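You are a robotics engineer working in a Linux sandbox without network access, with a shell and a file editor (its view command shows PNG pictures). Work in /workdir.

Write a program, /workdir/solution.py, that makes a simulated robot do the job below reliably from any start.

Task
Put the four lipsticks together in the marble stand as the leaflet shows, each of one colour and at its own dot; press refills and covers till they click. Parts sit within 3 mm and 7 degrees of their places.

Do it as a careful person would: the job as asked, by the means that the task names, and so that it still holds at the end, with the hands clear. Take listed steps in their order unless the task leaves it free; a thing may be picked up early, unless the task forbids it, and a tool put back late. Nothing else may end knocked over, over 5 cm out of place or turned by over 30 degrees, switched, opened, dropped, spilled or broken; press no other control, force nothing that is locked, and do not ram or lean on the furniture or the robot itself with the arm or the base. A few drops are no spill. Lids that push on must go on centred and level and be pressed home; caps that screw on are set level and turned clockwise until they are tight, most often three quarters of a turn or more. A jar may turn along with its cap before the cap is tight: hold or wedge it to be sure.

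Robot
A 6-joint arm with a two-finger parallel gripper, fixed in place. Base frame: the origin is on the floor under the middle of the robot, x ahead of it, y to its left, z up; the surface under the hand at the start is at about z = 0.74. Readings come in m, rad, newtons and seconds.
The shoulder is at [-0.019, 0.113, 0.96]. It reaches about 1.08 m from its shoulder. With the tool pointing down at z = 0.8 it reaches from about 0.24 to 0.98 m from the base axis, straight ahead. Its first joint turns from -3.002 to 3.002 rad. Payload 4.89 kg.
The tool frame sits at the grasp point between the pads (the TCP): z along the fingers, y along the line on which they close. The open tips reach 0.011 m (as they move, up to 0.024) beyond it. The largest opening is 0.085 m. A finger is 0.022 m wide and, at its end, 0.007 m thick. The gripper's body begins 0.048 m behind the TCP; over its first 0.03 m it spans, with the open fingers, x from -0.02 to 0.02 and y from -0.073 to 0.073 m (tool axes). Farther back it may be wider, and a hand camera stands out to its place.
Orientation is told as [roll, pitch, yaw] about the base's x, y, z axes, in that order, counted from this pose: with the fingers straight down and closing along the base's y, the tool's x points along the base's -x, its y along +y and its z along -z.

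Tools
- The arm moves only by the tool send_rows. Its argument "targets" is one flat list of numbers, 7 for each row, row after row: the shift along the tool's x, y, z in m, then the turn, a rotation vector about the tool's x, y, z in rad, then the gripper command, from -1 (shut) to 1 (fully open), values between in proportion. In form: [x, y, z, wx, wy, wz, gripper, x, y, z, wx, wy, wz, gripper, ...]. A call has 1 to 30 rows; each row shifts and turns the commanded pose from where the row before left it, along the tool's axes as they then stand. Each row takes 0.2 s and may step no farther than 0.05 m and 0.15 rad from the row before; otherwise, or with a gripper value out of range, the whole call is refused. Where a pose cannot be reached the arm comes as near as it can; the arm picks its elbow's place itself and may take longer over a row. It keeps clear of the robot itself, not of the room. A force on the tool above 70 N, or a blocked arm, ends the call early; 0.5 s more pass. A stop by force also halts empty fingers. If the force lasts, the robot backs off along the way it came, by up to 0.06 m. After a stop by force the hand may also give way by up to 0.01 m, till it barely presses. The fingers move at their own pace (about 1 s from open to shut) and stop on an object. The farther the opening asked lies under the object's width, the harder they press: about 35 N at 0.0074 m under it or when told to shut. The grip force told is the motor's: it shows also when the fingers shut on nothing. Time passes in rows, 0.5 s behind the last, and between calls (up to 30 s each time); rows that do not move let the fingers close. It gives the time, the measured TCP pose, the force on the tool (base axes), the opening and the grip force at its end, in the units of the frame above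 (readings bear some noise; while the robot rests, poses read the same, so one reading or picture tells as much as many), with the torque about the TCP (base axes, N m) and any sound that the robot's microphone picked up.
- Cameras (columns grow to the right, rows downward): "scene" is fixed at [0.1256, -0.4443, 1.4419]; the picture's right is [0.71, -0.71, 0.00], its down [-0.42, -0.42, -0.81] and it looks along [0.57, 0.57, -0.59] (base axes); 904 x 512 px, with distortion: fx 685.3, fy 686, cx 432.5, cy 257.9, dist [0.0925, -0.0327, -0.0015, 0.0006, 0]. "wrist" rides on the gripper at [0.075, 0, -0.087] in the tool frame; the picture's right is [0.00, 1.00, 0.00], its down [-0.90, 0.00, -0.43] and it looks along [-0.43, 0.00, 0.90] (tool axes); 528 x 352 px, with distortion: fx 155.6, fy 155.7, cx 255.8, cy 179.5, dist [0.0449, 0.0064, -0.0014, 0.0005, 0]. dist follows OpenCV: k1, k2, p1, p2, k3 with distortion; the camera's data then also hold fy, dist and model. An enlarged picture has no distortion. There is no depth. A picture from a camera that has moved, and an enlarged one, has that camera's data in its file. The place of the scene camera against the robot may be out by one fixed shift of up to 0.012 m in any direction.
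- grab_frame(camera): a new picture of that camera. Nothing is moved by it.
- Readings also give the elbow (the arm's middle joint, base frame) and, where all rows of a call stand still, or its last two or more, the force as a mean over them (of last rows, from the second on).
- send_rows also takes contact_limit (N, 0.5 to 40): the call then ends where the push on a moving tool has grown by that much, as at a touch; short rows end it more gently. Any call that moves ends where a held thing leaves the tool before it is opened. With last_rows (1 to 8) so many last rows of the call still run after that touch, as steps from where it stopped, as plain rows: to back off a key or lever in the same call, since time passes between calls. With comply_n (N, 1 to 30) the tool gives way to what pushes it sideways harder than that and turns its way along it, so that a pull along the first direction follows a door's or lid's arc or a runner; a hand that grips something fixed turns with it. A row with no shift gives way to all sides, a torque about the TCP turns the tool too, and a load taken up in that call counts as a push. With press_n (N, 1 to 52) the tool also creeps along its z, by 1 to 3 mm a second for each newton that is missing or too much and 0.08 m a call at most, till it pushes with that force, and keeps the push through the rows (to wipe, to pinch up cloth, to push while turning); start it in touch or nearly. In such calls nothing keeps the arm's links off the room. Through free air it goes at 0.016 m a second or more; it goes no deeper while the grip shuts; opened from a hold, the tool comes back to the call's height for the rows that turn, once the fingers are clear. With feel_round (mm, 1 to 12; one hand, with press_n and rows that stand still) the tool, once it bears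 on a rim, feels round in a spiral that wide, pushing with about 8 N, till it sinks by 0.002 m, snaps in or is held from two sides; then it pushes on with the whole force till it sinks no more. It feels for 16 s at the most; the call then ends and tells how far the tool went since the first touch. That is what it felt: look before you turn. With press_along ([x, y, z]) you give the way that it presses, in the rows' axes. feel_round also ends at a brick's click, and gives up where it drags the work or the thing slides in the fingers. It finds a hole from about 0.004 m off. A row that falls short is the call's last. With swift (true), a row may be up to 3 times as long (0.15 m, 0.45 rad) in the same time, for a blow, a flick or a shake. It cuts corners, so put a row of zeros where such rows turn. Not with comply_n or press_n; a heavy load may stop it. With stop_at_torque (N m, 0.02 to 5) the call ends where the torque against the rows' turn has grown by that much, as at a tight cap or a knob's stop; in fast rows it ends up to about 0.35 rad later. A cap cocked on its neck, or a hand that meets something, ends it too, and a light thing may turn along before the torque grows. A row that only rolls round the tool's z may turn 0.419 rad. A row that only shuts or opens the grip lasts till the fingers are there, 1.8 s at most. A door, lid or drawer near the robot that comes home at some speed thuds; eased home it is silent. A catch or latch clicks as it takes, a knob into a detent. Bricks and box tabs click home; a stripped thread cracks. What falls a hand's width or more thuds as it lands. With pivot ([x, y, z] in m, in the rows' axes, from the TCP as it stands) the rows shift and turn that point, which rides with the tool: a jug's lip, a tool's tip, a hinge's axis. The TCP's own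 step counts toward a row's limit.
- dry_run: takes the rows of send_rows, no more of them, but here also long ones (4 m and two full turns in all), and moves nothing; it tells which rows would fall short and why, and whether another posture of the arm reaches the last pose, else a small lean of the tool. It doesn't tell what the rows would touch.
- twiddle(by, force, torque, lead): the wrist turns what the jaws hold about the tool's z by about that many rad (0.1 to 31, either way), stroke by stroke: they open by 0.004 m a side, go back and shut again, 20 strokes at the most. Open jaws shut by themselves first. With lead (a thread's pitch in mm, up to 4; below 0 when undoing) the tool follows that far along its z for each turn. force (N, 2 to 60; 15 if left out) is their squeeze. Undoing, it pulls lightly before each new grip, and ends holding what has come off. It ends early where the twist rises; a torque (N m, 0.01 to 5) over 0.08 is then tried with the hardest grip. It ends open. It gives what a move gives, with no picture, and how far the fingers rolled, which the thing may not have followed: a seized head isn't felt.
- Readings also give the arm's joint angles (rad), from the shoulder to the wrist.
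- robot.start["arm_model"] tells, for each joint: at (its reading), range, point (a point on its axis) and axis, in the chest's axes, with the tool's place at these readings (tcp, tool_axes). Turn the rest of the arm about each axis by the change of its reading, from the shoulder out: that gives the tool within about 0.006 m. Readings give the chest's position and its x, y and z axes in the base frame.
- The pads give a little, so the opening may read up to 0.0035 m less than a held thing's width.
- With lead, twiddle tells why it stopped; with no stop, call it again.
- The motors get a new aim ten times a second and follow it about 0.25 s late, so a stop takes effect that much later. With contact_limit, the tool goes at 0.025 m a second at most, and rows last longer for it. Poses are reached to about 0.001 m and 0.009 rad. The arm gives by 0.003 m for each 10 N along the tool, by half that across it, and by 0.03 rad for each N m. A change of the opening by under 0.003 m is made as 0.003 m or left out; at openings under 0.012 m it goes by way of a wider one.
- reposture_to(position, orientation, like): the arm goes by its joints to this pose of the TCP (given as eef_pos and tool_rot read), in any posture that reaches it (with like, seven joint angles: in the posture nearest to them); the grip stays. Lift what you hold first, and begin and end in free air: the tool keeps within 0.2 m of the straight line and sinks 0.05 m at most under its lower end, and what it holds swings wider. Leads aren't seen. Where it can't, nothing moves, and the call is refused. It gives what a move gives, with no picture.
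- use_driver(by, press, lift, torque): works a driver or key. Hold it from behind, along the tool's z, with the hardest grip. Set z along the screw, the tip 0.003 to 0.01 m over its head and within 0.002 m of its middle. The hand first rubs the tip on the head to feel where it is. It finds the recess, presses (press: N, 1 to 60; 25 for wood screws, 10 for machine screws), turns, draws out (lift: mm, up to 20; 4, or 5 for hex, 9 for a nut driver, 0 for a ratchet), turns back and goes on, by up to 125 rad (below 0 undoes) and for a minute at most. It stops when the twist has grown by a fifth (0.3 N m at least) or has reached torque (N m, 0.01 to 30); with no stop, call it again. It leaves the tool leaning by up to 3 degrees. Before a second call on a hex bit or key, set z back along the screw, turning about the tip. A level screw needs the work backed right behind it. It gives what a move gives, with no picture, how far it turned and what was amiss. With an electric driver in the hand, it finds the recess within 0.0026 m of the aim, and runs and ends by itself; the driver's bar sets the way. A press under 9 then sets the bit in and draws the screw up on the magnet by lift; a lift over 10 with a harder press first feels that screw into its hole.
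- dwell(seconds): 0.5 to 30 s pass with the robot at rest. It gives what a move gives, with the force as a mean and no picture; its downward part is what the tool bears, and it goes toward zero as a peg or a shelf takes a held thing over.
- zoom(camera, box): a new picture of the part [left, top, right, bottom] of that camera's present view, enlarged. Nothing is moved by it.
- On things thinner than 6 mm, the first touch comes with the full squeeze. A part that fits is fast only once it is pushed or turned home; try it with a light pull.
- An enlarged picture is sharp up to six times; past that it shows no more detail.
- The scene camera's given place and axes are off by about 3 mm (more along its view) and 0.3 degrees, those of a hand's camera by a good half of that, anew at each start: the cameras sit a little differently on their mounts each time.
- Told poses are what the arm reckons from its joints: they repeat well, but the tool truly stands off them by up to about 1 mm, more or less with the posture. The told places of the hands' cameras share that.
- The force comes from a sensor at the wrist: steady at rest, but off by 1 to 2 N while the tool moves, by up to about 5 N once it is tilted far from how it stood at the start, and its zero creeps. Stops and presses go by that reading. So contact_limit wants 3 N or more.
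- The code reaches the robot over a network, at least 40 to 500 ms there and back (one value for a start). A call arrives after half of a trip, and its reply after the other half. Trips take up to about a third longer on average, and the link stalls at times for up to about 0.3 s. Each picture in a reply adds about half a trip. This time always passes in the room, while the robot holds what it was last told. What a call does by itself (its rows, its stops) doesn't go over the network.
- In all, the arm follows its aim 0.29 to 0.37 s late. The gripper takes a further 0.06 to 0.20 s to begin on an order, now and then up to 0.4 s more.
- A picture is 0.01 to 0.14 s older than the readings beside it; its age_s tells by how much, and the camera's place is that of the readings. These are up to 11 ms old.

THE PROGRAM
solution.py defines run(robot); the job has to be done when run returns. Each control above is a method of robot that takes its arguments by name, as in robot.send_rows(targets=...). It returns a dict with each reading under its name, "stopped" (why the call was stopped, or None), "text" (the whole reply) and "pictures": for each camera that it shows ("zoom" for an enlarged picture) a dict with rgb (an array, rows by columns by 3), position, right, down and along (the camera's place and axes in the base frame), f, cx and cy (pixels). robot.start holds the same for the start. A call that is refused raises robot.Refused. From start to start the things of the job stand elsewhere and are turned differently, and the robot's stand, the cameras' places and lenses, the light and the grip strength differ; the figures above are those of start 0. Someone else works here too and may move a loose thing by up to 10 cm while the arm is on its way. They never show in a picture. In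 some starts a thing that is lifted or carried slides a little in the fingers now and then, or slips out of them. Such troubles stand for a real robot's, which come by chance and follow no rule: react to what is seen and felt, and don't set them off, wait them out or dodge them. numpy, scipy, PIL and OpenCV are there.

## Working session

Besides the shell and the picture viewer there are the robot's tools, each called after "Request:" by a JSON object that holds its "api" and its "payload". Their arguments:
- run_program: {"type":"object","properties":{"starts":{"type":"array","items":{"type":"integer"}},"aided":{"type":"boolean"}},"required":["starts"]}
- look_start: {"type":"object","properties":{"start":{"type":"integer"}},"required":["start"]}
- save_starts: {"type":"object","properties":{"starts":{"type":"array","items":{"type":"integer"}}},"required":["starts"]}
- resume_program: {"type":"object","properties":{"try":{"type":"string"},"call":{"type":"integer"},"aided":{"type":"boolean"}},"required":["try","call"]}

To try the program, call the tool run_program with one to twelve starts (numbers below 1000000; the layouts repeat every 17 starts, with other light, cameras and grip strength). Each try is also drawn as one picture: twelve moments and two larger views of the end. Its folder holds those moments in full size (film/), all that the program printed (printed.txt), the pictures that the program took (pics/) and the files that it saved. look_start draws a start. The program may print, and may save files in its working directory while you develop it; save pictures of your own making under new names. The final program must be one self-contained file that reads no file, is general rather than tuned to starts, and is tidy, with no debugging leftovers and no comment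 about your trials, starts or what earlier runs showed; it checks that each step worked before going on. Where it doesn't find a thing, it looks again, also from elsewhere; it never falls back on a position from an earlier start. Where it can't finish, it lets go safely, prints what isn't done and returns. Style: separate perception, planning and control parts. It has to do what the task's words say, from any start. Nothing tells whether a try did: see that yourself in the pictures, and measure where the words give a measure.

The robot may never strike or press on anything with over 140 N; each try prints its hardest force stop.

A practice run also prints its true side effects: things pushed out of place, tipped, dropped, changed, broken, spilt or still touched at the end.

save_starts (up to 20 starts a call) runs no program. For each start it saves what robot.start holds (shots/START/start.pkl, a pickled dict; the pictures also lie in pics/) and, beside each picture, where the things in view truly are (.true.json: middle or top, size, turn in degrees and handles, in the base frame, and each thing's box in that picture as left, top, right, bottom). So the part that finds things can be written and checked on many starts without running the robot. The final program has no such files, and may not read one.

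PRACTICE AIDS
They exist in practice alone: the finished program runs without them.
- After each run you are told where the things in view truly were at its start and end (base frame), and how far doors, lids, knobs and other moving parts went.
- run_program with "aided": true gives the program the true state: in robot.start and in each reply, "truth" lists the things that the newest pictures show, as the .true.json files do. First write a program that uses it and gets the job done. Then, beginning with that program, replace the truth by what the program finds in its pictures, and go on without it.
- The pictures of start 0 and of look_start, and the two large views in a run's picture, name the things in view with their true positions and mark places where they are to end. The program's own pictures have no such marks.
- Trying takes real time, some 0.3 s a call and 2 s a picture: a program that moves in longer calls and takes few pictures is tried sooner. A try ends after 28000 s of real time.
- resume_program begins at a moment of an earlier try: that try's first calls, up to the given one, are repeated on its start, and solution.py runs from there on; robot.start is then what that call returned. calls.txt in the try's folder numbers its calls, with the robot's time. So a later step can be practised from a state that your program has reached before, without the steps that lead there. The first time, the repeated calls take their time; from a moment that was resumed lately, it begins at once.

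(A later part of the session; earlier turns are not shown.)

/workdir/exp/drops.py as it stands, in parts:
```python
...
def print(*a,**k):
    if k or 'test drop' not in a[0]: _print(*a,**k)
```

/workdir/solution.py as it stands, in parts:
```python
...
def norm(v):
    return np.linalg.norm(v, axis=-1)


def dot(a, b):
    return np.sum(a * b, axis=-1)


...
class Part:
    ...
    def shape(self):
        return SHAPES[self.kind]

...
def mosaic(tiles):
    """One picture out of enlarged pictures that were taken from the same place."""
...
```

View /workdir/runs/027_start300/film.png

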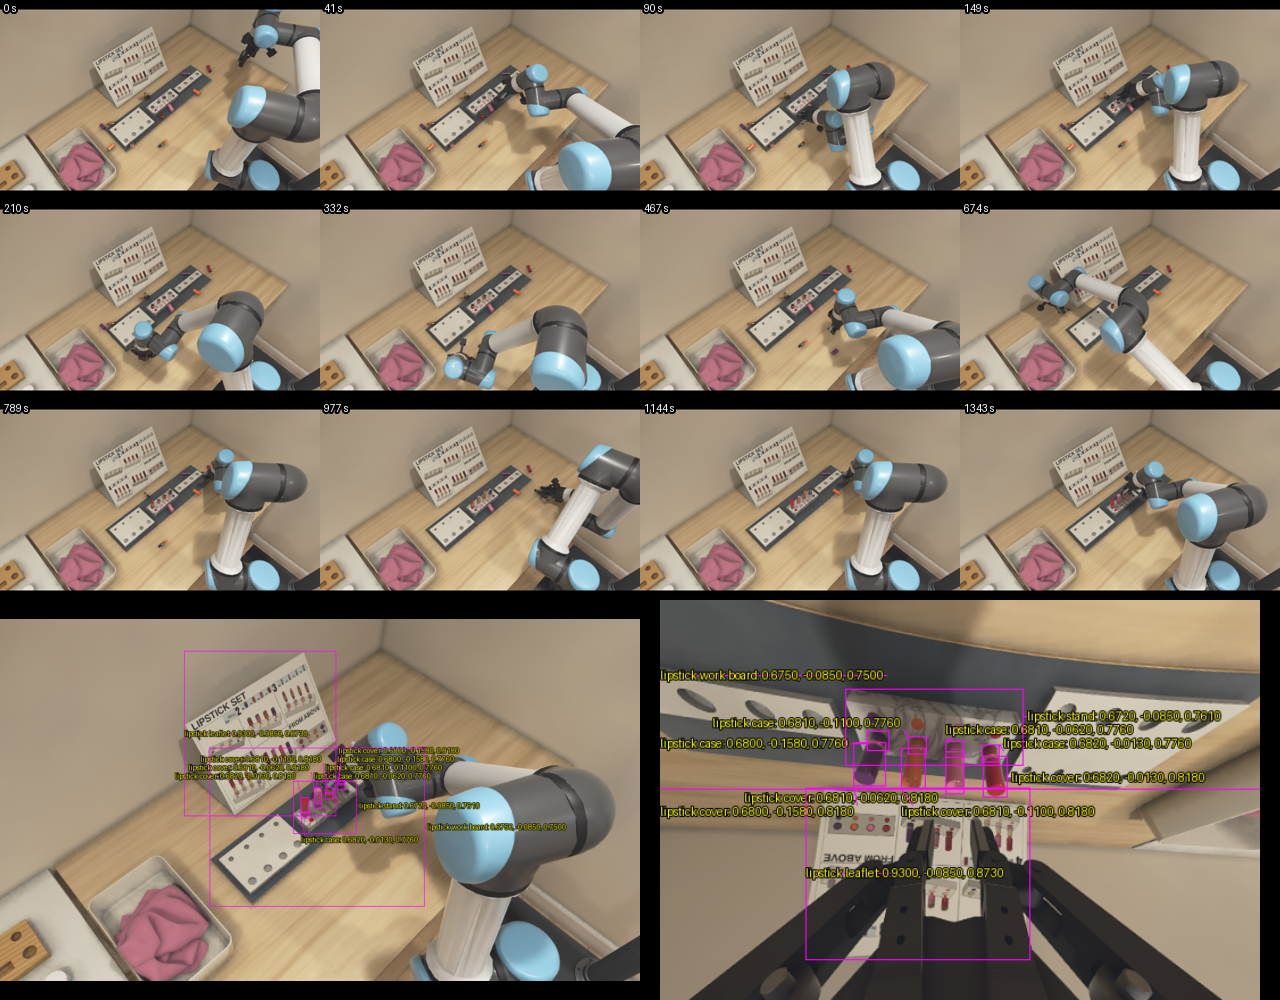

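```bash
cd /workdir && ls runs/027_start300 runs/027_start300/film && ls runs/027_start300/pics | tail -8 && ls runs/027_start300/pics | wc -l && tail -12 runs/027_start300/calls.txt | cut -c1-220
```

```text
runs/027_start300:
calls.txt
film
film.png
pics
printed.txt
solution.py

runs/027_start300/film:
00_0s.png
01_41s.png
02_90s.png
03_149s.png
04_210s.png
05_332s.png
06_467s.png
07_674s.png
08_789s.png
09_977s.png
10_1144s.png
11_1343s.png
883_zoom.json
883_zoom.png
884_zoom.json
884_zoom.png
898_zoom.json
898_zoom.png
899_zoom.json
899_zoom.png
902
827 1325.2 s send_rows
828 1326.8 s send_rows
829 1328.4 s send_rows
830 1330.1 s send_rows
831 1331.8 s send_rows
832 1333.4 s send_rows
833 1335.0 s send_rows
834 1336.4 s send_rows
835 1338.6 s send_rows
836 1341.6 s send_rows
837 1341.9 s zoom
838 1342.3 s zoom
```

```bash
cd /workdir && cat > my/endsheet.py <<'EOF'
import sys,glob,json,re,os
import numpy as np, cv2
import solution as S
def load(p):
    d=json.load(open(p)); d['rgb']=cv2.imread(p[:-5]+'.png')[...,::-1]; return d
def inspections(run):
    js=sorted(glob.glob(run+'/pics/*_zoom.json'),key=lambda p:int(os.path.basename(p).split('_')[0]))
    meta=[json.load(open(p)) for p in js]
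    last=meta[-1]
    groups=[]
    prev=-9
    for i,(p,m) in enumerate(zip(js,meta)):
        if np.linalg.norm(np.subtract(m['position'],last['position']))<0.06 and abs(m['f']-last['f'])<8 and np.dot(m['along'],last['along'])>0.85:
            if i==prev+1: groups[-1].append(p)
            else: groups.append([p])
            prev=i
    return groups
def img(g):
    m=S.mosaic([load(p) for p in g]); im=np.uint8(m['rgb'])[::-1,::-1,::-1]
    h,w=im.shape[:2]; s=min(400/w,230/h)
    im=cv2.resize(im,None,fx=s,fy=s,interpolation=cv2.INTER_AREA)
    out=np.zeros((230,400,3),np.uint8); out[:im.shape[0],:im.shape[1]]=im; return out
out,runs=sys.argv[1],sys.argv[2:]
cells=[]
for r in runs:
    g=inspections(r); print(r,len(g))
    a,b=img(g[-5]),img(g[-1])
    cv2.putText(a,r.split('start')[-1],(5,20),0,0.7,(0,255,255),2)
    cells.append(np.hstack([a,b]))
if len(cells)%2: cells.append(0*cells[0])
cv2.imwrite(out,np.vstack([np.hstack(cells[i:i+2]) for i in range(0,len(cells),2)]))
EOF
./py my/endsheet.py my/end27.png runs/027_start*
```

```text
runs/027_start300 15
runs/027_start301 14
runs/027_start302 12
runs/027_start303 14
runs/027_start304 16
runs/027_start305 13
runs/027_start306 15
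runs/027_start307 13
runs/027_start308 12
runs/027_start309 13
runs/027_start310 15
runs/027_start311 15
```

View /workdir/my/end27.png

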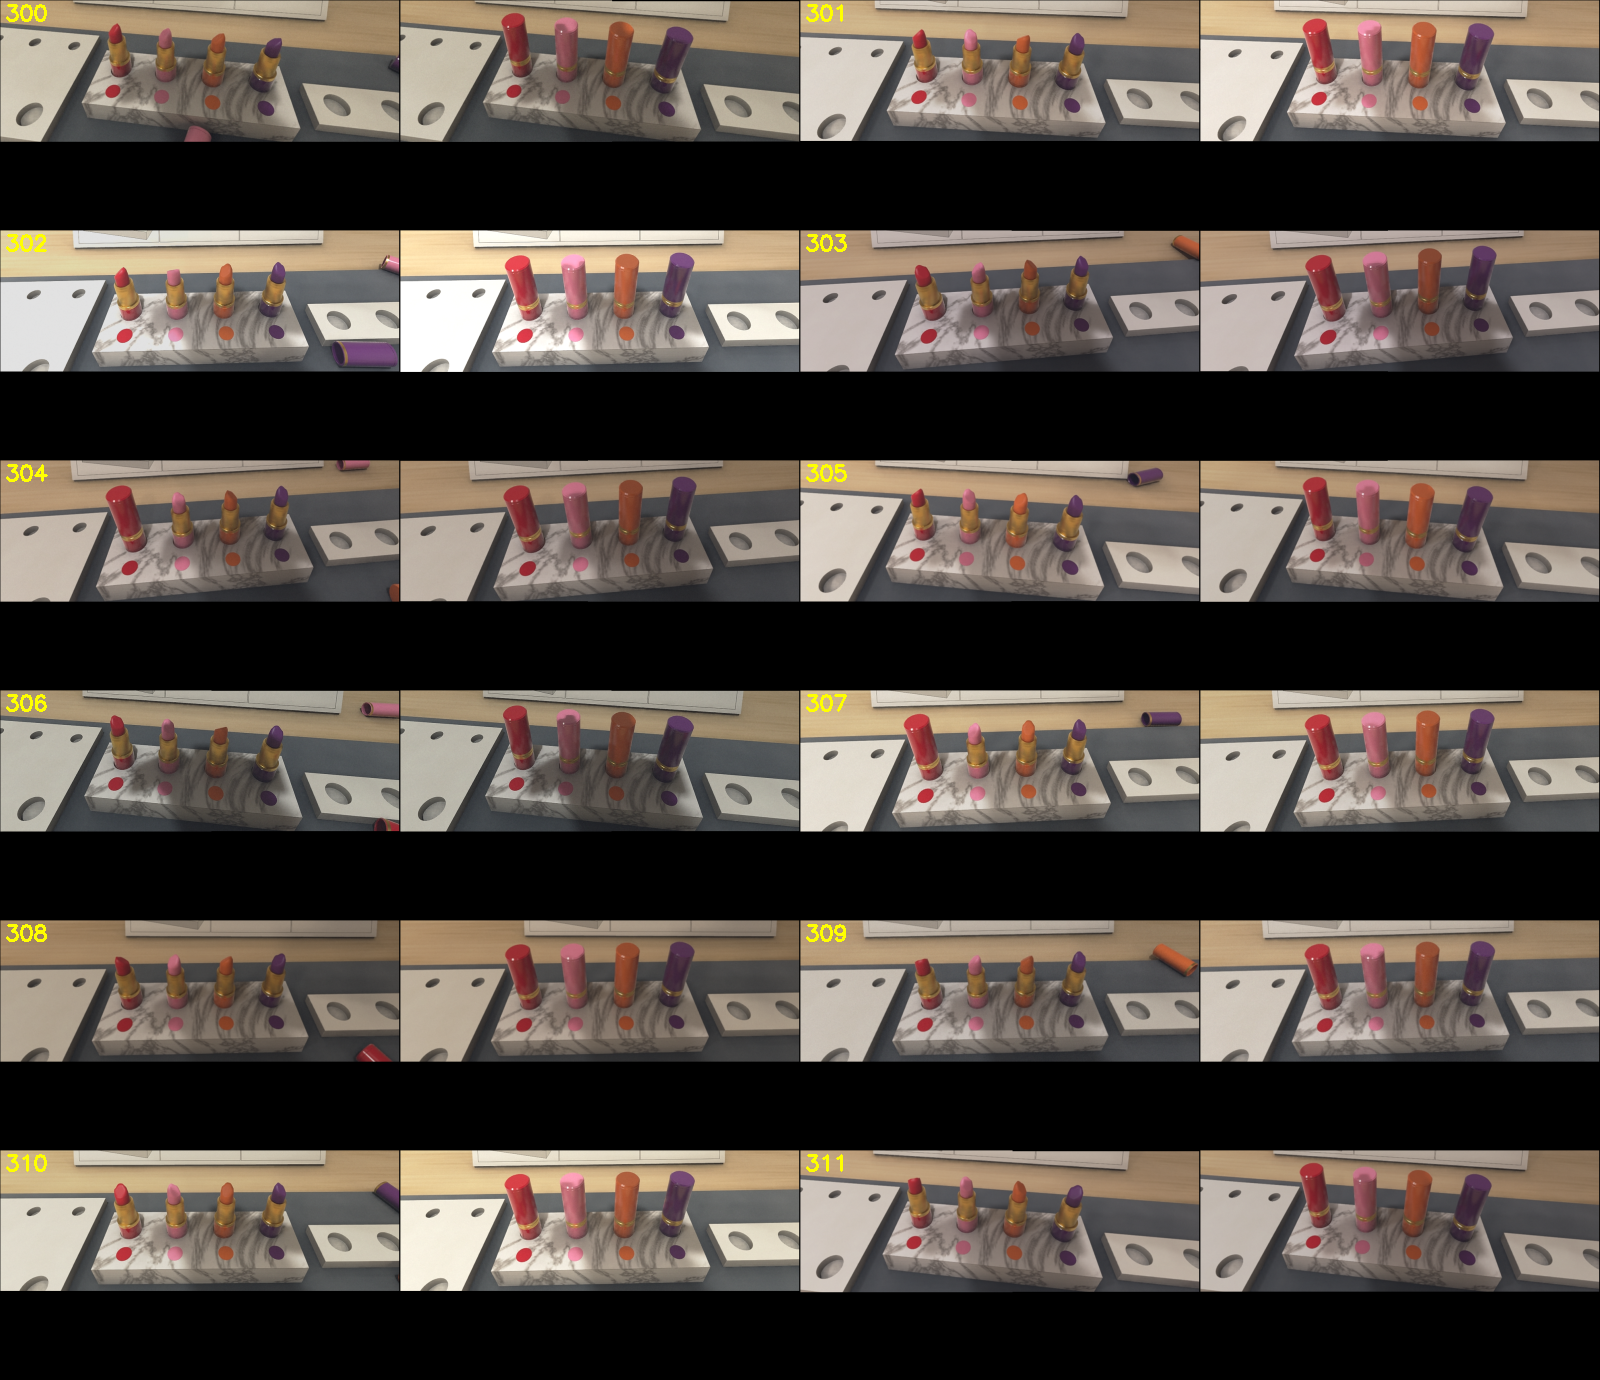

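Request:
{"api": "run_program", "payload": {"starts": [312,313,314,315,316,1017,2033,3051,40075,50123,600011,700313], "aided": false}}

```text
start 312: the program ran to its end; ended at 848 s after 554 calls; force stops 0; side effects: none; picture: runs/028_start312/film.png
truly, at the start (base frame, m): lipstick case middle [0.207, 0.645, 0.75], turned 135.0 degrees; lipstick case middle [0.016, 0.911, 0.758], turned 38.0 degrees; lipstick case middle [0.055, 0.804, 0.75], turned 135.0 degrees; lipstick case middle [0.166, 0.7, 0.75], turned 137.0 degrees; lipstick refill middle [0.159, 0.978, 0.757], turned -136.0 degrees; lipstick cover middle [0.438, 0.479, 0.758], turned 110.0 degrees; lipstick refill middle [0.493, 0.595, 0.757], turned -172.0 degrees; lipstick cover middle [0.394, 0.533, 0.759], turned -143.0 degrees; lipstick refill middle [0.085, 0.981, 0.748], turned 126.0 degrees; lipstick cover middle [0.615, 0.532, 0.758], turned 147.0 degrees; lipstick refill middle [0.282, 0.918, 0.748], turned -90.0 degrees; lipstick cover middle [0.592, 0.68, 0.75], turned 79.0 degrees; lipstick stand middle [0.323, 0.698, 0.761], turned -45.0 degrees
truly, at the end (base frame, m): lipstick case middle [0.279, 0.755, 0.776], turned 95.0 degrees; lipstick case middle [0.313, 0.721, 0.776], turned 153.0 degrees; lipstick case middle [0.347, 0.687, 0.776], turned -120.0 degrees; lipstick case middle [0.381, 0.653, 0.776], turned -155.0 degrees; lipstick cover middle [0.279, 0.755, 0.818], turned 22.0 degrees; lipstick cover middle [0.313, 0.721, 0.818], turned -118.0 degrees; lipstick cover middle [0.347, 0.687, 0.818], turned -94.0 degrees; lipstick cover middle [0.381, 0.653, 0.818], turned -164.0 degrees; lipstick stand middle [0.323, 0.698, 0.761],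 turned -45.0 degrees; lipstick work board middle [0.325, 0.7, 0.75], turned -45.0 degrees; lipstick leaflet middle [0.475, 0.897, 0.873], turned -44.0 degrees

start 313: the program ran to its end; ended at 1004 s after 845 calls; force stops 0; side effects: none; picture: runs/028_start313/film.png
truly, at the start (base frame, m): lipstick case middle [0.58, -0.324, 0.766], turned 157.0 degrees; lipstick case middle [0.788, -0.054, 0.758], turned -144.0 degrees; lipstick case middle [0.688, -0.176, 0.75], turned 46.0 degrees; lipstick case middle [0.668, -0.235, 0.766], turned -117.0 degrees; lipstick refill middle [0.901, -0.148, 0.748], turned 27.0 degrees; lipstick cover middle [0.425, -0.451, 0.755], turned 147.0 degrees; lipstick refill middle [0.828, -0.357, 0.748], turned -146.0 degrees; lipstick cover middle [0.622, -0.313, 0.759], turned -111.0 degrees; lipstick refill middle [0.891, -0.252, 0.756], turned 121.0 degrees; lipstick cover middle [0.491, -0.466, 0.759], turned 85.0 degrees; lipstick refill middle [0.804, -0.285, 0.781], turned -135.0 degrees; lipstick cover middle [0.387, -0.569, 0.759], turned -28.0 degrees; lipstick stand middle [0.627, -0.394, 0.761], turned -135.0 degrees; lipstick work board middle [0.629, -0.396, 0.75], turned -135.0 degrees
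truly, at the end (base frame, m): lipstick case middle [0.685, -0.349, 0.776], turned 142.0 degrees; lipstick case middle [0.651, -0.384, 0.776], turned -173.0 degrees; lipstick case middle [0.617, -0.416, 0.776], turned 42.0 degrees; lipstick case middle [0.582, -0.451, 0.776], turned -167.0 degrees; lipstick cover middle [0.685, -0.349, 0.818], turned 124.0 degrees; lipstick cover middle [0.651, -0.384, 0.818], turned 100.0 degrees; lipstick cover middle [0.617, -0.416, 0.818], turned 133.0 degrees; lipstick cover middle [0.582, -0.451, 0.818], turned 144.0 degrees; lipstick stand middle [0.627, -0.394, 0.761], turned -135.0 degrees; lipstick work board middle [0.629, -0.396, 0.75], turned -135.0 degrees; lipstick leaflet middle [0.818, -0.549, 0.873], turned -135.0 degrees
orange case: it slipped out
red refill: it slipped out
red refill: it slipped out

start 314: the program ran to its end; ended at 816 s after 534 calls; force stops 0; side effects: none; picture: runs/028_start314/film.png
truly, at the start (base frame, m): lipstick case middle [0.546, 0.505, 0.766], turned -153.0 degrees; lipstick case middle [0.571, 0.692, 0.758], turned 25.0 degrees; lipstick case middle [0.729, 0.621, 0.758], turned -16.0 degrees; lipstick case middle [0.558, 0.297, 0.766], turned 62.0 degrees; lipstick refill middle [0.65, 0.675, 0.748], turned 89.0 degrees; lipstick cover middle [0.559, -0.088, 0.751], turned 59.0 degrees; lipstick refill middle [0.759, 0.421, 0.748], turned 172.0 degrees; lipstick cover middle [0.455, 0.097, 0.751], turned -145.0 degrees; lipstick refill middle [0.543, 0.553, 0.756], turned -169.0 degrees; lipstick cover middle [0.559, 0.385, 0.759], turned 39.0 degrees; lipstick refill middle [0.692, 0.262, 0.756], turned 118.0 degrees; lipstick cover middle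 [0.674, 0.089, 0.759], turned 88.0 degrees; lipstick stand middle [0.622, 0.315, 0.761], turned -90.0 degrees; lipstick work board middle [0.625, 0.315, 0.75], turned -90.0 degrees; lipstick leaflet middle [0.867, 0.297, 0.873], turned -90.0 degrees
truly, at the end (base frame, m): lipstick case middle [0.628, 0.388, 0.776], turned -152.0 degrees; lipstick case middle [0.628, 0.339, 0.776], turned 20.0 degrees; lipstick case middle [0.629, 0.292, 0.776], turned -1.0 degrees; lipstick case middle [0.629, 0.243, 0.776], turned 77.0 degrees; lipstick cover middle [0.628, 0.388, 0.818], turned 97.0 degrees; lipstick cover middle [0.628, 0.339, 0.818], turned 95.0 degrees; lipstick cover middle [0.629, 0.292, 0.818], turned -86.0 degrees; lipstick cover middle [0.629, 0.243, 0.818], turned 161.0 degrees; lipstick stand middle [0.619, 0.315, 0.761], turned -90.0 degrees; lipstick work board middle [0.622, 0.315, 0.75], turned -90.0 degrees; lipstick leaflet middle [0.867, 0.297, 0.873], turned -90.0 degrees

start 315: the program ran to its end; ended at 756 s after 470 calls; force stops 0; side effects: none; picture: runs/028_start315/film.png
truly, at the start (base frame, m): lipstick case middle [0.714, 0.58, 0.766], turned -88.0 degrees; lipstick case middle [0.544, 0.585, 0.766], turned 175.0 degrees; lipstick case middle [0.556, 0.297, 0.766], turned 26.0 degrees; lipstick case middle [0.54, 0.371, 0.766], turned 14.0 degrees; lipstick refill middle [0.67, 0.521, 0.781], turned -90.0 degrees; lipstick cover middle [0.537, 0.15, 0.758], turned 96.0 degrees; lipstick refill middle [0.753, 0.217, 0.749], turned 35.0 degrees; lipstick cover middle [0.702, 0.031, 0.758], turned -111.0 degrees; lipstick refill middle [0.789, 0.506, 0.749], turned -9.0 degrees; lipstick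 cover middle [0.608, -0.187, 0.751], turned 90.0 degrees; lipstick refill middle [0.746, 0.163, 0.749], turned 159.0 degrees; lipstick cover middle [0.5, 0.05, 0.751], turned 66.0 degrees; lipstick stand middle [0.622, 0.265, 0.761], turned -90.0 degrees
truly, at the end (base frame, m): lipstick case middle [0.631, 0.337, 0.776], turned 7.0 degrees; lipstick case middle [0.63, 0.289, 0.776], turned -68.0 degrees; lipstick case middle [0.632, 0.24, 0.776], turned 150.0 degrees; lipstick case middle [0.631, 0.192, 0.776], turned 136.0 degrees; lipstick cover middle [0.631, 0.337, 0.818], turned 169.0 degrees; lipstick cover middle [0.63, 0.289, 0.818], turned -176.0 degrees; lipstick cover middle [0.632, 0.24, 0.818], turned 90.0 degrees; lipstick cover middle [0.631, 0.192, 0.818], turned -140.0 degrees; lipstick stand middle [0.622, 0.265, 0.761], turned -90.0 degrees; lipstick work board middle [0.625, 0.265, 0.75], turned -90.0 degrees; lipstick leaflet middle [0.88, 0.265, 0.873], turned -90.0 degrees

start 316: the program ran to its end; ended at 912 s after 567 calls; force stops 0; side effects: none; picture: runs/028_start316/film.png
truly, at the start (base frame, m): lipstick case middle [0.599, 0.275, 0.766], turned 47.0 degrees; lipstick case middle [0.55, 0.67, 0.758], turned 32.0 degrees; lipstick case middle [0.589, 0.555, 0.766], turned 163.0 degrees; lipstick case middle [0.63, 0.571, 0.769], turned -90.0 degrees; lipstick refill middle [0.785, 0.662, 0.751], turned -57.0 degrees; lipstick cover middle [0.725, 0.083, 0.759], turned 172.0 degrees; lipstick refill middle [0.791, 0.226, 0.748], turned 56.0 degrees; lipstick cover middle [0.729, 0.031, 0.759], turned -135.0 degrees; lipstick refill middle [0.589, 0.449, 0.756], turned -161.0 degrees;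 lipstick cover middle [0.636, 0.145, 0.759], turned 176.0 degrees; lipstick refill middle [0.802, 0.468, 0.748], turned -136.0 degrees; lipstick cover middle [0.71, -0.009, 0.758], turned 167.0 degrees
truly, at the end (base frame, m): lipstick case middle [0.682, 0.387, 0.776], turned 109.0 degrees; lipstick case middle [0.682, 0.339, 0.776], turned 92.0 degrees; lipstick case middle [0.682, 0.291, 0.776], turned -139.0 degrees; lipstick case middle [0.682, 0.242, 0.776], turned -46.0 degrees; lipstick cover middle [0.682, 0.387, 0.818], turned -142.0 degrees; lipstick cover middle [0.682, 0.339, 0.818], turned -127.0 degrees; lipstick cover middle [0.682, 0.291, 0.818], turned -161.0 degrees; lipstick cover middle [0.682, 0.242, 0.818], turned -111.0 degrees; lipstick stand middle [0.672, 0.315, 0.761], turned -90.0 degrees; lipstick work board middle [0.675, 0.315, 0.75], turned -90.0 degrees; lipstick leaflet middle [0.93, 0.315, 0.873], turned -90.0 degrees

start 1017: the program ran to its end; ended at 823 s after 533 calls; force stops 0; side effects: none; picture: runs/028_start1017/film.png
truly, at the start (base frame, m): lipstick case middle [0.623, 0.655, 0.75], turned -5.0 degrees; lipstick case middle [0.544, 0.634, 0.758], turned -55.0 degrees; lipstick case middle [0.521, 0.359, 0.758], turned 26.0 degrees; lipstick case middle [0.54, 0.493, 0.766], turned 45.0 degrees; lipstick refill middle [0.684, 0.635, 0.748], turned 82.0 degrees; lipstick cover middle [0.693, -0.069, 0.758], turned 17.0 degrees; lipstick refill middle [0.701, 0.409, 0.778], turned 44.0 degrees; lipstick cover middle [0.539, 0.274, 0.758], turned 31.0 degrees; lipstick refill middle [0.752, 0.463, 0.748], turned -59.0 degrees; lipstick cover middle [0.734, -0.027, 0.755],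 turned -43.0 degrees; lipstick refill middle [0.749, 0.442, 0.748], turned 113.0 degrees; lipstick cover middle [0.674, -0.019, 0.759], turned -132.0 degrees; lipstick stand middle [0.622, 0.265, 0.761], turned -90.0 degrees; lipstick work board middle [0.625, 0.265, 0.75], turned -90.0 degrees
truly, at the end (base frame, m): lipstick case middle [0.632, 0.337, 0.776], turned 176.0 degrees; lipstick case middle [0.631, 0.288, 0.776], turned -154.0 degrees; lipstick case middle [0.632, 0.242, 0.776], turned -63.0 degrees; lipstick case middle [0.632, 0.192, 0.776], turned 150.0 degrees; lipstick cover middle [0.632, 0.337, 0.818], turned -161.0 degrees; lipstick cover middle [0.631, 0.288, 0.818], turned 109.0 degrees; lipstick cover middle [0.632, 0.242, 0.818], turned 92.0 degrees; lipstick cover middle [0.632, 0.192, 0.818], turned -114.0 degrees; lipstick stand middle [0.622, 0.265, 0.761], turned -90.0 degrees; lipstick work board middle [0.625, 0.265, 0.75], turned -90.0 degrees; lipstick leaflet middle [0.88, 0.265, 0.873], turned -90.0 degrees

start 2033: the program ran to its end; ended at 1039 s after 729 calls; force stops 0; side effects: none; picture: runs/028_start2033/film.png
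truly, at the start (base frame, m): lipstick case middle [0.599, 0.275, 0.766], turned 47.0 degrees; lipstick case middle [0.55, 0.67, 0.758], turned 32.0 degrees; lipstick case middle [0.589, 0.555, 0.766], turned 163.0 degrees; lipstick case middle [0.63, 0.571, 0.769], turned -90.0 degrees; lipstick refill middle [0.785, 0.662, 0.751], turned -57.0 degrees; lipstick cover middle [0.726, 0.083, 0.759], turned 172.0 degrees; lipstick refill middle [0.791, 0.225, 0.748], turned 55.0 degrees; lipstick cover middle [0.729, 0.031, 0.759], turned -135.0 degrees; lipstick refill middle [0.59, 0.449, 0.756], turned -161.0 degrees; lipstick cover middle [0.636, 0.145, 0.759], turned 176.0 degrees; lipstick refill middle [0.802, 0.468, 0.748], turned -136.0 degrees; lipstick cover middle [0.71, -0.009, 0.758], turned 167.0 degrees
truly, at the end (base frame, m): lipstick case middle [0.681, 0.383, 0.776], turned -178.0 degrees; lipstick case middle [0.682, 0.333, 0.776], turned 154.0 degrees; lipstick case middle [0.683, 0.286, 0.776], turned -44.0 degrees; lipstick case middle [0.683, 0.238, 0.776], turned 29.0 degrees; lipstick cover middle [0.681, 0.383, 0.818], turned 99.0 degrees; lipstick cover middle [0.682, 0.333, 0.818], turned -48.0 degrees; lipstick cover middle [0.683, 0.286, 0.818], turned 102.0 degrees; lipstick cover middle [0.683, 0.238, 0.818], turned -56.0 degrees; lipstick stand middle [0.673, 0.31, 0.761], turned -89.0 degrees; lipstick work board middle [0.675, 0.315, 0.75], turned -90.0 degrees; lipstick leaflet middle [0.93, 0.315, 0.873], turned -90.0 degrees
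orange case: it slipped out

start 3051: the program ran to its end; ended at 931 s after 547 calls; force stops 0; side effects: none; picture: runs/028_start3051/film.png
truly, at the start (base frame, m): lipstick case middle [0.546, 0.505, 0.766], turned -153.0 degrees; lipstick case middle [0.571, 0.692, 0.758], turned 25.0 degrees; lipstick case middle [0.729, 0.621, 0.758], turned -17.0 degrees; lipstick case middle [0.558, 0.297, 0.766], turned 62.0 degrees; lipstick refill middle [0.65, 0.674, 0.748], turned 89.0 degrees; lipstick cover middle [0.559, -0.088, 0.751], turned 59.0 degrees; lipstick refill middle [0.759, 0.421, 0.748], turned 172.0 degrees; lipstick cover middle [0.455, 0.097, 0.751], turned -145.0 degrees; lipstick refill middle [0.544, 0.553, 0.756], turned -169.0 degrees; lipstick cover middle [0.559, 0.385, 0.759], turned 39.0 degrees; lipstick refill middle [0.692, 0.262, 0.756], turned 118.0 degrees; lipstick cover middle [0.674, 0.089, 0.759], turned 88.0 degrees
truly, at the end (base frame, m): lipstick case middle [0.631, 0.387, 0.776], turned -17.0 degrees; lipstick case middle [0.63, 0.339, 0.776], turned 140.0 degrees; lipstick case middle [0.631, 0.291, 0.776], turned -45.0 degrees; lipstick case middle [0.63, 0.243, 0.776], turned 35.0 degrees; lipstick cover middle [0.631, 0.387, 0.818], turned 63.0 degrees; lipstick cover middle [0.63, 0.339, 0.818], turned 64.0 degrees; lipstick cover middle [0.631, 0.291, 0.818], turned -116.0 degrees; lipstick cover middle [0.63, 0.243, 0.818], turned 130.0 degrees; lipstick stand middle [0.622, 0.315, 0.761], turned -90.0 degrees; lipstick work board middle [0.625, 0.315, 0.75], turned -90.0 degrees; lipstick leaflet middle [0.867, 0.297, 0.873], turned -90.0 degrees

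start 40075: the program ran to its end; ended at 2944 s after 2089 calls; force stops 0; side effects: ls refill orange on the floor; picture: runs/028_start40075/film.png
truly, at the start (base frame, m): lipstick case middle [0.207, 0.645, 0.75], turned 135.0 degrees; lipstick case middle [0.016, 0.911, 0.758], turned 38.0 degrees; lipstick case middle [0.055, 0.804, 0.75], turned 135.0 degrees; lipstick case middle [0.166, 0.7, 0.75], turned 137.0 degrees; lipstick refill middle [0.159, 0.978, 0.757], turned -136.0 degrees; lipstick cover middle [0.438, 0.479, 0.758], turned 110.0 degrees; lipstick refill middle [0.493, 0.595, 0.757], turned -172.0 degrees; lipstick cover middle [0.394, 0.533, 0.759], turned -143.0 degrees; lipstick refill middle [0.085, 0.981, 0.748], turned 126.0 degrees; lipstick cover middle [0.615, 0.532, 0.758], turned 147.0 degrees; lipstick refill middle [0.282, 0.918, 0.748], turned -90.0 degrees; lipstick cover middle [0.592, 0.68, 0.75], turned 79.0 degrees
truly, at the end (base frame, m): lipstick case middle [0.278, 0.756, 0.776], turned 97.0 degrees; lipstick case middle [0.312, 0.721, 0.776], turned 63.0 degrees; lipstick case middle [0.346, 0.688, 0.776], turned -122.0 degrees; lipstick case middle [0.379, 0.654, 0.776], turned -125.0 degrees; lipstick cover middle [0.278, 0.756, 0.818], turned -150.0 degrees; lipstick cover middle [0.312, 0.721, 0.818], turned -161.0 degrees; lipstick cover middle [0.615, 0.532, 0.758], turned 147.0 degrees; lipstick cover middle [0.379, 0.654, 0.818], turned -149.0 degrees; lipstick stand middle [0.323, 0.698, 0.761], turned -45.0 degrees; lipstick work board middle [0.325, 0.7, 0.75], turned -45.0 degrees; lipstick leaflet middle [0.474, 0.898, 0.873], turned -44.0 degrees
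orange refill: it slipped out
orange refill: it was not found
orange refill: it was not found
orange refill: it was not found
orange refill: it was not found
orange refill: it was not found
orange refill: it was not found
orange refill: it was not found
orange refill: it was not found
orange refill: it was not found
orange refill: it was not found
orange refill: it was not found
orange refill: it was not found
orange refill: it was not found
orange refill: it was not found
Not done: the orange refill is not in its place.
Not done: the orange cover is not in its place.

start 50123: the program ran to its end; ended at 735 s after 489 calls; force stops 0; side effects: none; picture: runs/028_start50123/film.png
truly, at the start (base frame, m): lipstick case middle [0.58, -0.324, 0.766], turned 157.0 degrees; lipstick case middle [0.788, -0.054, 0.758], turned -144.0 degrees; lipstick case middle [0.688, -0.176, 0.75], turned 46.0 degrees; lipstick case middle [0.668, -0.235, 0.766], turned -117.0 degrees; lipstick refill middle [0.901, -0.148, 0.748], turned 27.0 degrees; lipstick cover middle [0.425, -0.451, 0.755], turned 147.0 degrees; lipstick refill middle [0.828, -0.357, 0.748], turned -146.0 degrees; lipstick cover middle [0.622, -0.313, 0.759], turned -111.0 degrees; lipstick refill middle [0.891, -0.252, 0.756], turned 121.0 degrees; lipstick cover middle [0.491, -0.466, 0.759], turned 85.0 degrees; lipstick refill middle [0.804, -0.285, 0.781], turned -135.0 degrees; lipstick cover middle [0.387, -0.569, 0.759], turned -28.0 degrees; lipstick stand middle [0.627, -0.394, 0.761], turned -135.0 degrees; lipstick work board middle [0.629, -0.396, 0.75], turned -135.0 degrees
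truly, at the end (base frame, m): lipstick case middle [0.684, -0.35, 0.776], turned 98.0 degrees; lipstick case middle [0.651, -0.385, 0.776], turned 142.0 degrees; lipstick case middle [0.618, -0.418, 0.776], turned -135.0 degrees; lipstick case middle [0.583, -0.451, 0.776], turned 169.0 degrees; lipstick cover middle [0.684, -0.35, 0.818], turned 109.0 degrees; lipstick cover middle [0.651, -0.385, 0.818], turned -138.0 degrees; lipstick cover middle [0.618, -0.418, 0.818], turned 119.0 degrees; lipstick cover middle [0.583, -0.451, 0.818], turned 141.0 degrees; lipstick stand middle [0.627, -0.394, 0.761], turned -135.0 degrees; lipstick work board middle [0.629, -0.396, 0.75], turned -135.0 degrees; lipstick leaflet middle [0.818, -0.549, 0.873], turned -135.0 degrees

start 600011: the program ran to its end; ended at 1065 s after 716 calls; force stops 0; side effects: none; picture: runs/028_start600011/film.png
truly, at the start (base frame, m): lipstick case middle [0.68, 0.567, 0.769], turned -90.0 degrees; lipstick case middle [0.599, 0.65, 0.758], turned 124.0 degrees; lipstick case middle [0.612, 0.214, 0.75], turned 92.0 degrees; lipstick case middle [0.642, 0.483, 0.766], turned 118.0 degrees; lipstick refill middle [0.642, 0.558, 0.756], turned 161.0 degrees; lipstick cover middle [0.81, -0.028, 0.751], turned 118.0 degrees; lipstick refill middle [0.837, 0.515, 0.75], turned 48.0 degrees; lipstick cover middle [0.803, 0.083, 0.758], turned 140.0 degrees; lipstick refill middle [0.811, 0.664, 0.756], turned 22.0 degrees; lipstick cover middle [0.646, 0.289, 0.758], turned 134.0 degrees; lipstick refill middle [0.798, 0.286, 0.757], turned 67.0 degrees; lipstick cover middle [0.689, 0.212, 0.759], turned 177.0 degrees; lipstick stand middle [0.722, 0.365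, 0.761], turned -90.0 degrees; lipstick work board middle [0.725, 0.365, 0.75], turned -90.0 degrees
truly, at the end (base frame, m): lipstick case middle [0.732, 0.436, 0.776], turned 46.0 degrees; lipstick case middle [0.732, 0.388, 0.776], turned -101.0 degrees; lipstick case middle [0.732, 0.34, 0.776], turned 34.0 degrees; lipstick case middle [0.732, 0.292, 0.776], turned -121.0 degrees; lipstick cover middle [0.732, 0.436, 0.818], turned 9.0 degrees; lipstick cover middle [0.732, 0.388, 0.818], turned -31.0 degrees; lipstick cover middle [0.732, 0.34, 0.818], turned -56.0 degrees; lipstick cover middle [0.732, 0.292, 0.818], turned -67.0 degrees; lipstick stand middle [0.723, 0.365, 0.761], turned -90.0 degrees; lipstick work board middle [0.725, 0.365, 0.75], turned -90.0 degrees; lipstick leaflet middle [0.98, 0.365, 0.873], turned -90.0 degrees
pink case: it has moved

start 700313: the program ran to its end; ended at 918 s after 624 calls; force stops 0; side effects: none; picture: runs/028_start700313/film.png
truly, at the start (base frame, m): lipstick case middle [0.499, 0.234, 0.75], turned -90.0 degrees; lipstick case middle [0.582, 0.613, 0.766], turned 22.0 degrees; lipstick case middle [0.541, 0.503, 0.766], turned -165.0 degrees; lipstick case middle [0.631, 0.648, 0.75], turned 1.0 degrees; lipstick refill middle [0.475, 0.37, 0.749], turned -161.0 degrees; lipstick cover middle [0.577, 0.016, 0.759], turned 95.0 degrees; lipstick refill middle [0.747, 0.265, 0.748], turned -53.0 degrees; lipstick cover middle [0.78, 0.005, 0.751], turned -178.0 degrees; lipstick refill middle [0.777, 0.528, 0.749], turned 24.0 degrees; lipstick cover middle [0.561, 0.074, 0.759], turned -5.0 degrees; lipstick refill middle [0.735, 0.331, 0.75], turned 57.0 degrees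; lipstick cover middle [0.522, 0.098, 0.755], turned -142.0 degrees; lipstick stand middle [0.622, 0.265, 0.761], turned -90.0 degrees
truly, at the end (base frame, m): lipstick case middle [0.631, 0.337, 0.776], turned -59.0 degrees; lipstick case middle [0.631, 0.289, 0.776], turned 81.0 degrees; lipstick case middle [0.63, 0.241, 0.776], turned -115.0 degrees; lipstick case middle [0.632, 0.193, 0.776], turned -118.0 degrees; lipstick cover middle [0.631, 0.337, 0.818], turned -130.0 degrees; lipstick cover middle [0.631, 0.289, 0.818], turned -131.0 degrees; lipstick cover middle [0.63, 0.241, 0.818], turned -155.0 degrees; lipstick cover middle [0.632, 0.193, 0.818], turned -59.0 degrees; lipstick stand middle [0.622, 0.265, 0.761], turned -90.0 degrees; lipstick work board middle [0.625, 0.265, 0.75], turned -90.0 degrees; lipstick leaflet middle [0.88, 0.265, 0.873], turned -90.0 degrees
purple case: it has moved
```

```bash
cd /workdir && ./py my/endsheet.py my/end28.png runs/028_start31* runs/028_start1017 runs/028_start2033 runs/028_start3051 runs/028_start50123 runs/028_start600011 runs/028_start700313; ls runs/028_start40075/film; cat > my/track.py <<'EOF'
import sys,glob,json,os
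import numpy as np
run=sys.argv[1]; a,b=int(sys.argv[2]),int(sys.argv[3])
calls=open(run+'/calls.txt').read().split('\n')
for l in calls[a:b]: print(l[:160])
EOF
grep -n "left the tool\|stopped" runs/028_start40075/calls.txt | head; head -5 runs/028_start40075/calls.txt; cat runs/028_start40075/pics/005_*.json | head -c 600; ls runs/028_start40075/pics | head
```

```text
runs/028_start312 12
runs/028_start313 16
runs/028_start314 12
runs/028_start315 13
runs/028_start316 13
runs/028_start1017 13
runs/028_start2033 14
runs/028_start3051 12
runs/028_start50123 13
runs/028_start600011 13
runs/028_start700313 13
00_0s.png
01_64s.png
02_154s.png
03_245s.png
04_473s.png
05_727s.png
06_1002s.png
07_1372s.png
08_1885s.png
09_2205s.png
10_2580s.png
11_2944s.png
1 0.2 s grab_frame
2 5.1 s send_rows
3 5.6 s zoom
4 6.3 s zoom
5 7.2 s zoom
{"position": [0.3014, 0.6728, 1.1202], "right": [-0.6441, 0.7649, 0.0056], "down": [0.6925, 0.58, 0.429], "along": [0.3249, 0.2803, -0.9032], "f": 215.1, "cx": 189.0, "cy": 230.4, "age_s": 0.054}000_scene.json
000_scene.png
000_wrist.json
000_wrist.png
001_scene.json
001_scene.png
003_zoom.json
003_zoom.png
005_zoom.json
005_zoom.png
```

View /workdir/runs/028_start40075/film.png

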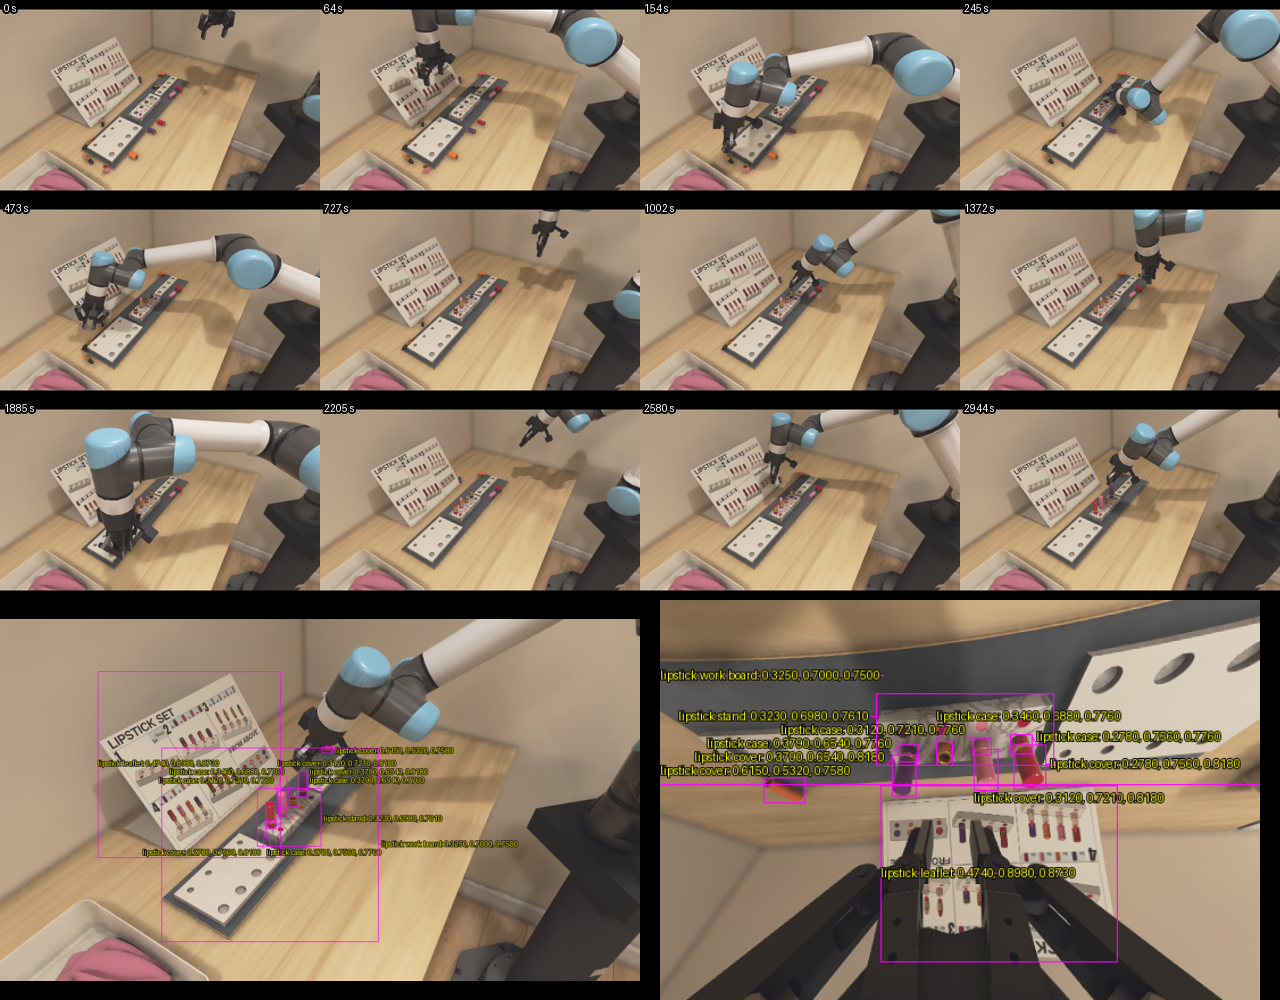

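```bash
cd /workdir && cat > my/track.py <<'EOF'
import sys,glob,json,os
import numpy as np
run=sys.argv[1]; t0,t1=float(sys.argv[2]),float(sys.argv[3])
calls=[l.split() for l in open(run+'/calls.txt').read().split('\n') if l]
js=sorted(glob.glob(run+'/pics/*.json'),key=lambda p:int(os.path.basename(p).split('_')[0]))
js=[p for p in js if not os.path.basename(p).startswith('000')]
zs=[p for p in js if 'zoom' in p]
zi=0; prev=0
for c in calls:
    t=float(c[1]); s=''
    if c[3]=='zoom':
        m=json.load(open(zs[zi])); s=f"{os.path.basename(zs[zi])} {m['position']} f{m['f']}"; zi+=1
    if t0<=t<=t1 and (c[3]!='zoom' or True): print(c[0],t,round(t-prev,1),c[3],s)
    prev=t
print(zi,len(zs))
EOF
python3 my/track.py runs/028_start40075 455 540
```

```text
243 455.4 1.7 send_rows 
244 457.1 1.7 send_rows 
245 458.7 1.6 send_rows 
246 461.1 2.4 send_rows 
247 463.7 2.6 send_rows 
248 464.1 0.4 zoom 290_zoom.json [0.2219, 0.5972, 0.9703] f557.4
249 464.9 0.8 zoom 291_zoom.json [0.2219, 0.5972, 0.9704] f556.5
250 469.2 4.3 send_rows 
251 469.7 0.5 zoom 293_zoom.json [0.0249, 0.9511, 0.9375] f947.1
252 470.4 0.7 zoom 294_zoom.json [0.0249, 0.9511, 0.9375] f941.3
253 473.2 2.8 send_rows 
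254 473.7 0.5 zoom 297_zoom.json [0.1125, 0.929, 0.9426] f950.5
255 474.5 0.8 zoom 298_zoom.json [0.1125, 0.929, 0.9426] f939.6
256 476.9 2.4 send_rows 
257 478.4 1.5 send_rows 
258 482.0 3.6 send_rows 
259 482.5 0.5 zoom 302_zoom.json [-0.0107, 0.9088, 0.8527] f938.0
260 483.2 0.7 zoom 303_zoom.json [-0.0107, 0.9088, 0.8528] f935.5
261 485.6 2.4 send_rows 
262 488.1 2.5 send_rows 
263 490.7 2.6 send_rows 
264 492.4 1.7 send_rows 
265 495.1 2.7 send_rows 
266 500.3 5.2 send_rows 
267 502.2 1.9 send_rows 
268 503.9 1.7 send_rows 
269 506.1 2.2 send_rows 
270 510.6 4.5 send_rows 
271 511.1 0.5 zoom 315_zoom.json [0.2224, 0.5969, 0.9696] f557.4
272 511.8 0.7 zoom 316_zoom.json [0.2224, 0.5969, 0.9696] f556.5
273 516.4 4.6 send_rows 
274 516.8 0.4 zoom 318_zoom.json [0.6229, 0.3503, 1.0858] f498.6
275 517.6 0.8 zoom 319_zoom.json [0.6229, 0.3503, 1.0858] f483.5
276 518.3 0.7 zoom 320_zoom.json [0.6229, 0.3503, 1.0858] f475.2
277 519.0 0.7 zoom 321_zoom.json [0.6229, 0.3502, 1.0858] f486.2
278 519.8 0.8 zoom 322_zoom.json [0.6229, 0.3503, 1.0858] f482.5
279 520.5 0.7 zoom 323_zoom.json [0.6229, 0.3502, 1.0858] f476.1
280 521.2 0.7 zoom 324_zoom.json [0.6229, 0.3503, 1.0858] f493.8
281 521.9 0.7 zoom 325_zoom.json [0.6229, 0.3502, 1.0858] f491.8
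282 522.6 0.7 zoom 326_zoom.json [0.6229, 0.3503, 1.0858] f483.8
283 527.2 4.6 send_rows 
284 527.6 0.4 zoom 329_zoom.json [0.2062, 0.4832, 1.0229] f493.5
285 528.3 0.7 zoom 330_zoom.json [0.2062, 0.4832, 1.0229] f482.8
286 529.1 0.8 zoom 331_zoom.json [0.2062, 0.4832, 1.0229] f490.5
287 529.8 0.7 zoom 332_zoom.json [0.2062, 0.4832, 1.0229] f477.7
288 530.5 0.7 zoom 333_zoom.json [0.2062, 0.4832, 1.0229] f498.5
289 531.2 0.7 zoom 334_zoom.json [0.2062, 0.4832, 1.0229] f477.4
290 532.0 0.8 zoom 335_zoom.json [0.2062, 0.4832, 1.0229] f493.8
291 532.6 0.6 zoom 336_zoom.json [0.2062, 0.4832, 1.0229] f485.7
292 536.4 3.8 send_rows 
293 536.9 0.5 zoom 338_zoom.json [0.4204, 0.6065, 1.0767] f496.9
294 537.6 0.7 zoom 339_zoom.json [0.4204, 0.6065, 1.0767] f480.9
295 538.4 0.8 zoom 340_zoom.json [0.4204, 0.6065, 1.0767] f478.3
296 539.1 0.7 zoom 341_zoom.json [0.4204, 0.6065, 1.0767] f492.0
297 539.8 0.7 zoom 342_zoom.json [0.4204, 0.6065, 1.0767] f481.2
1579 1579
```

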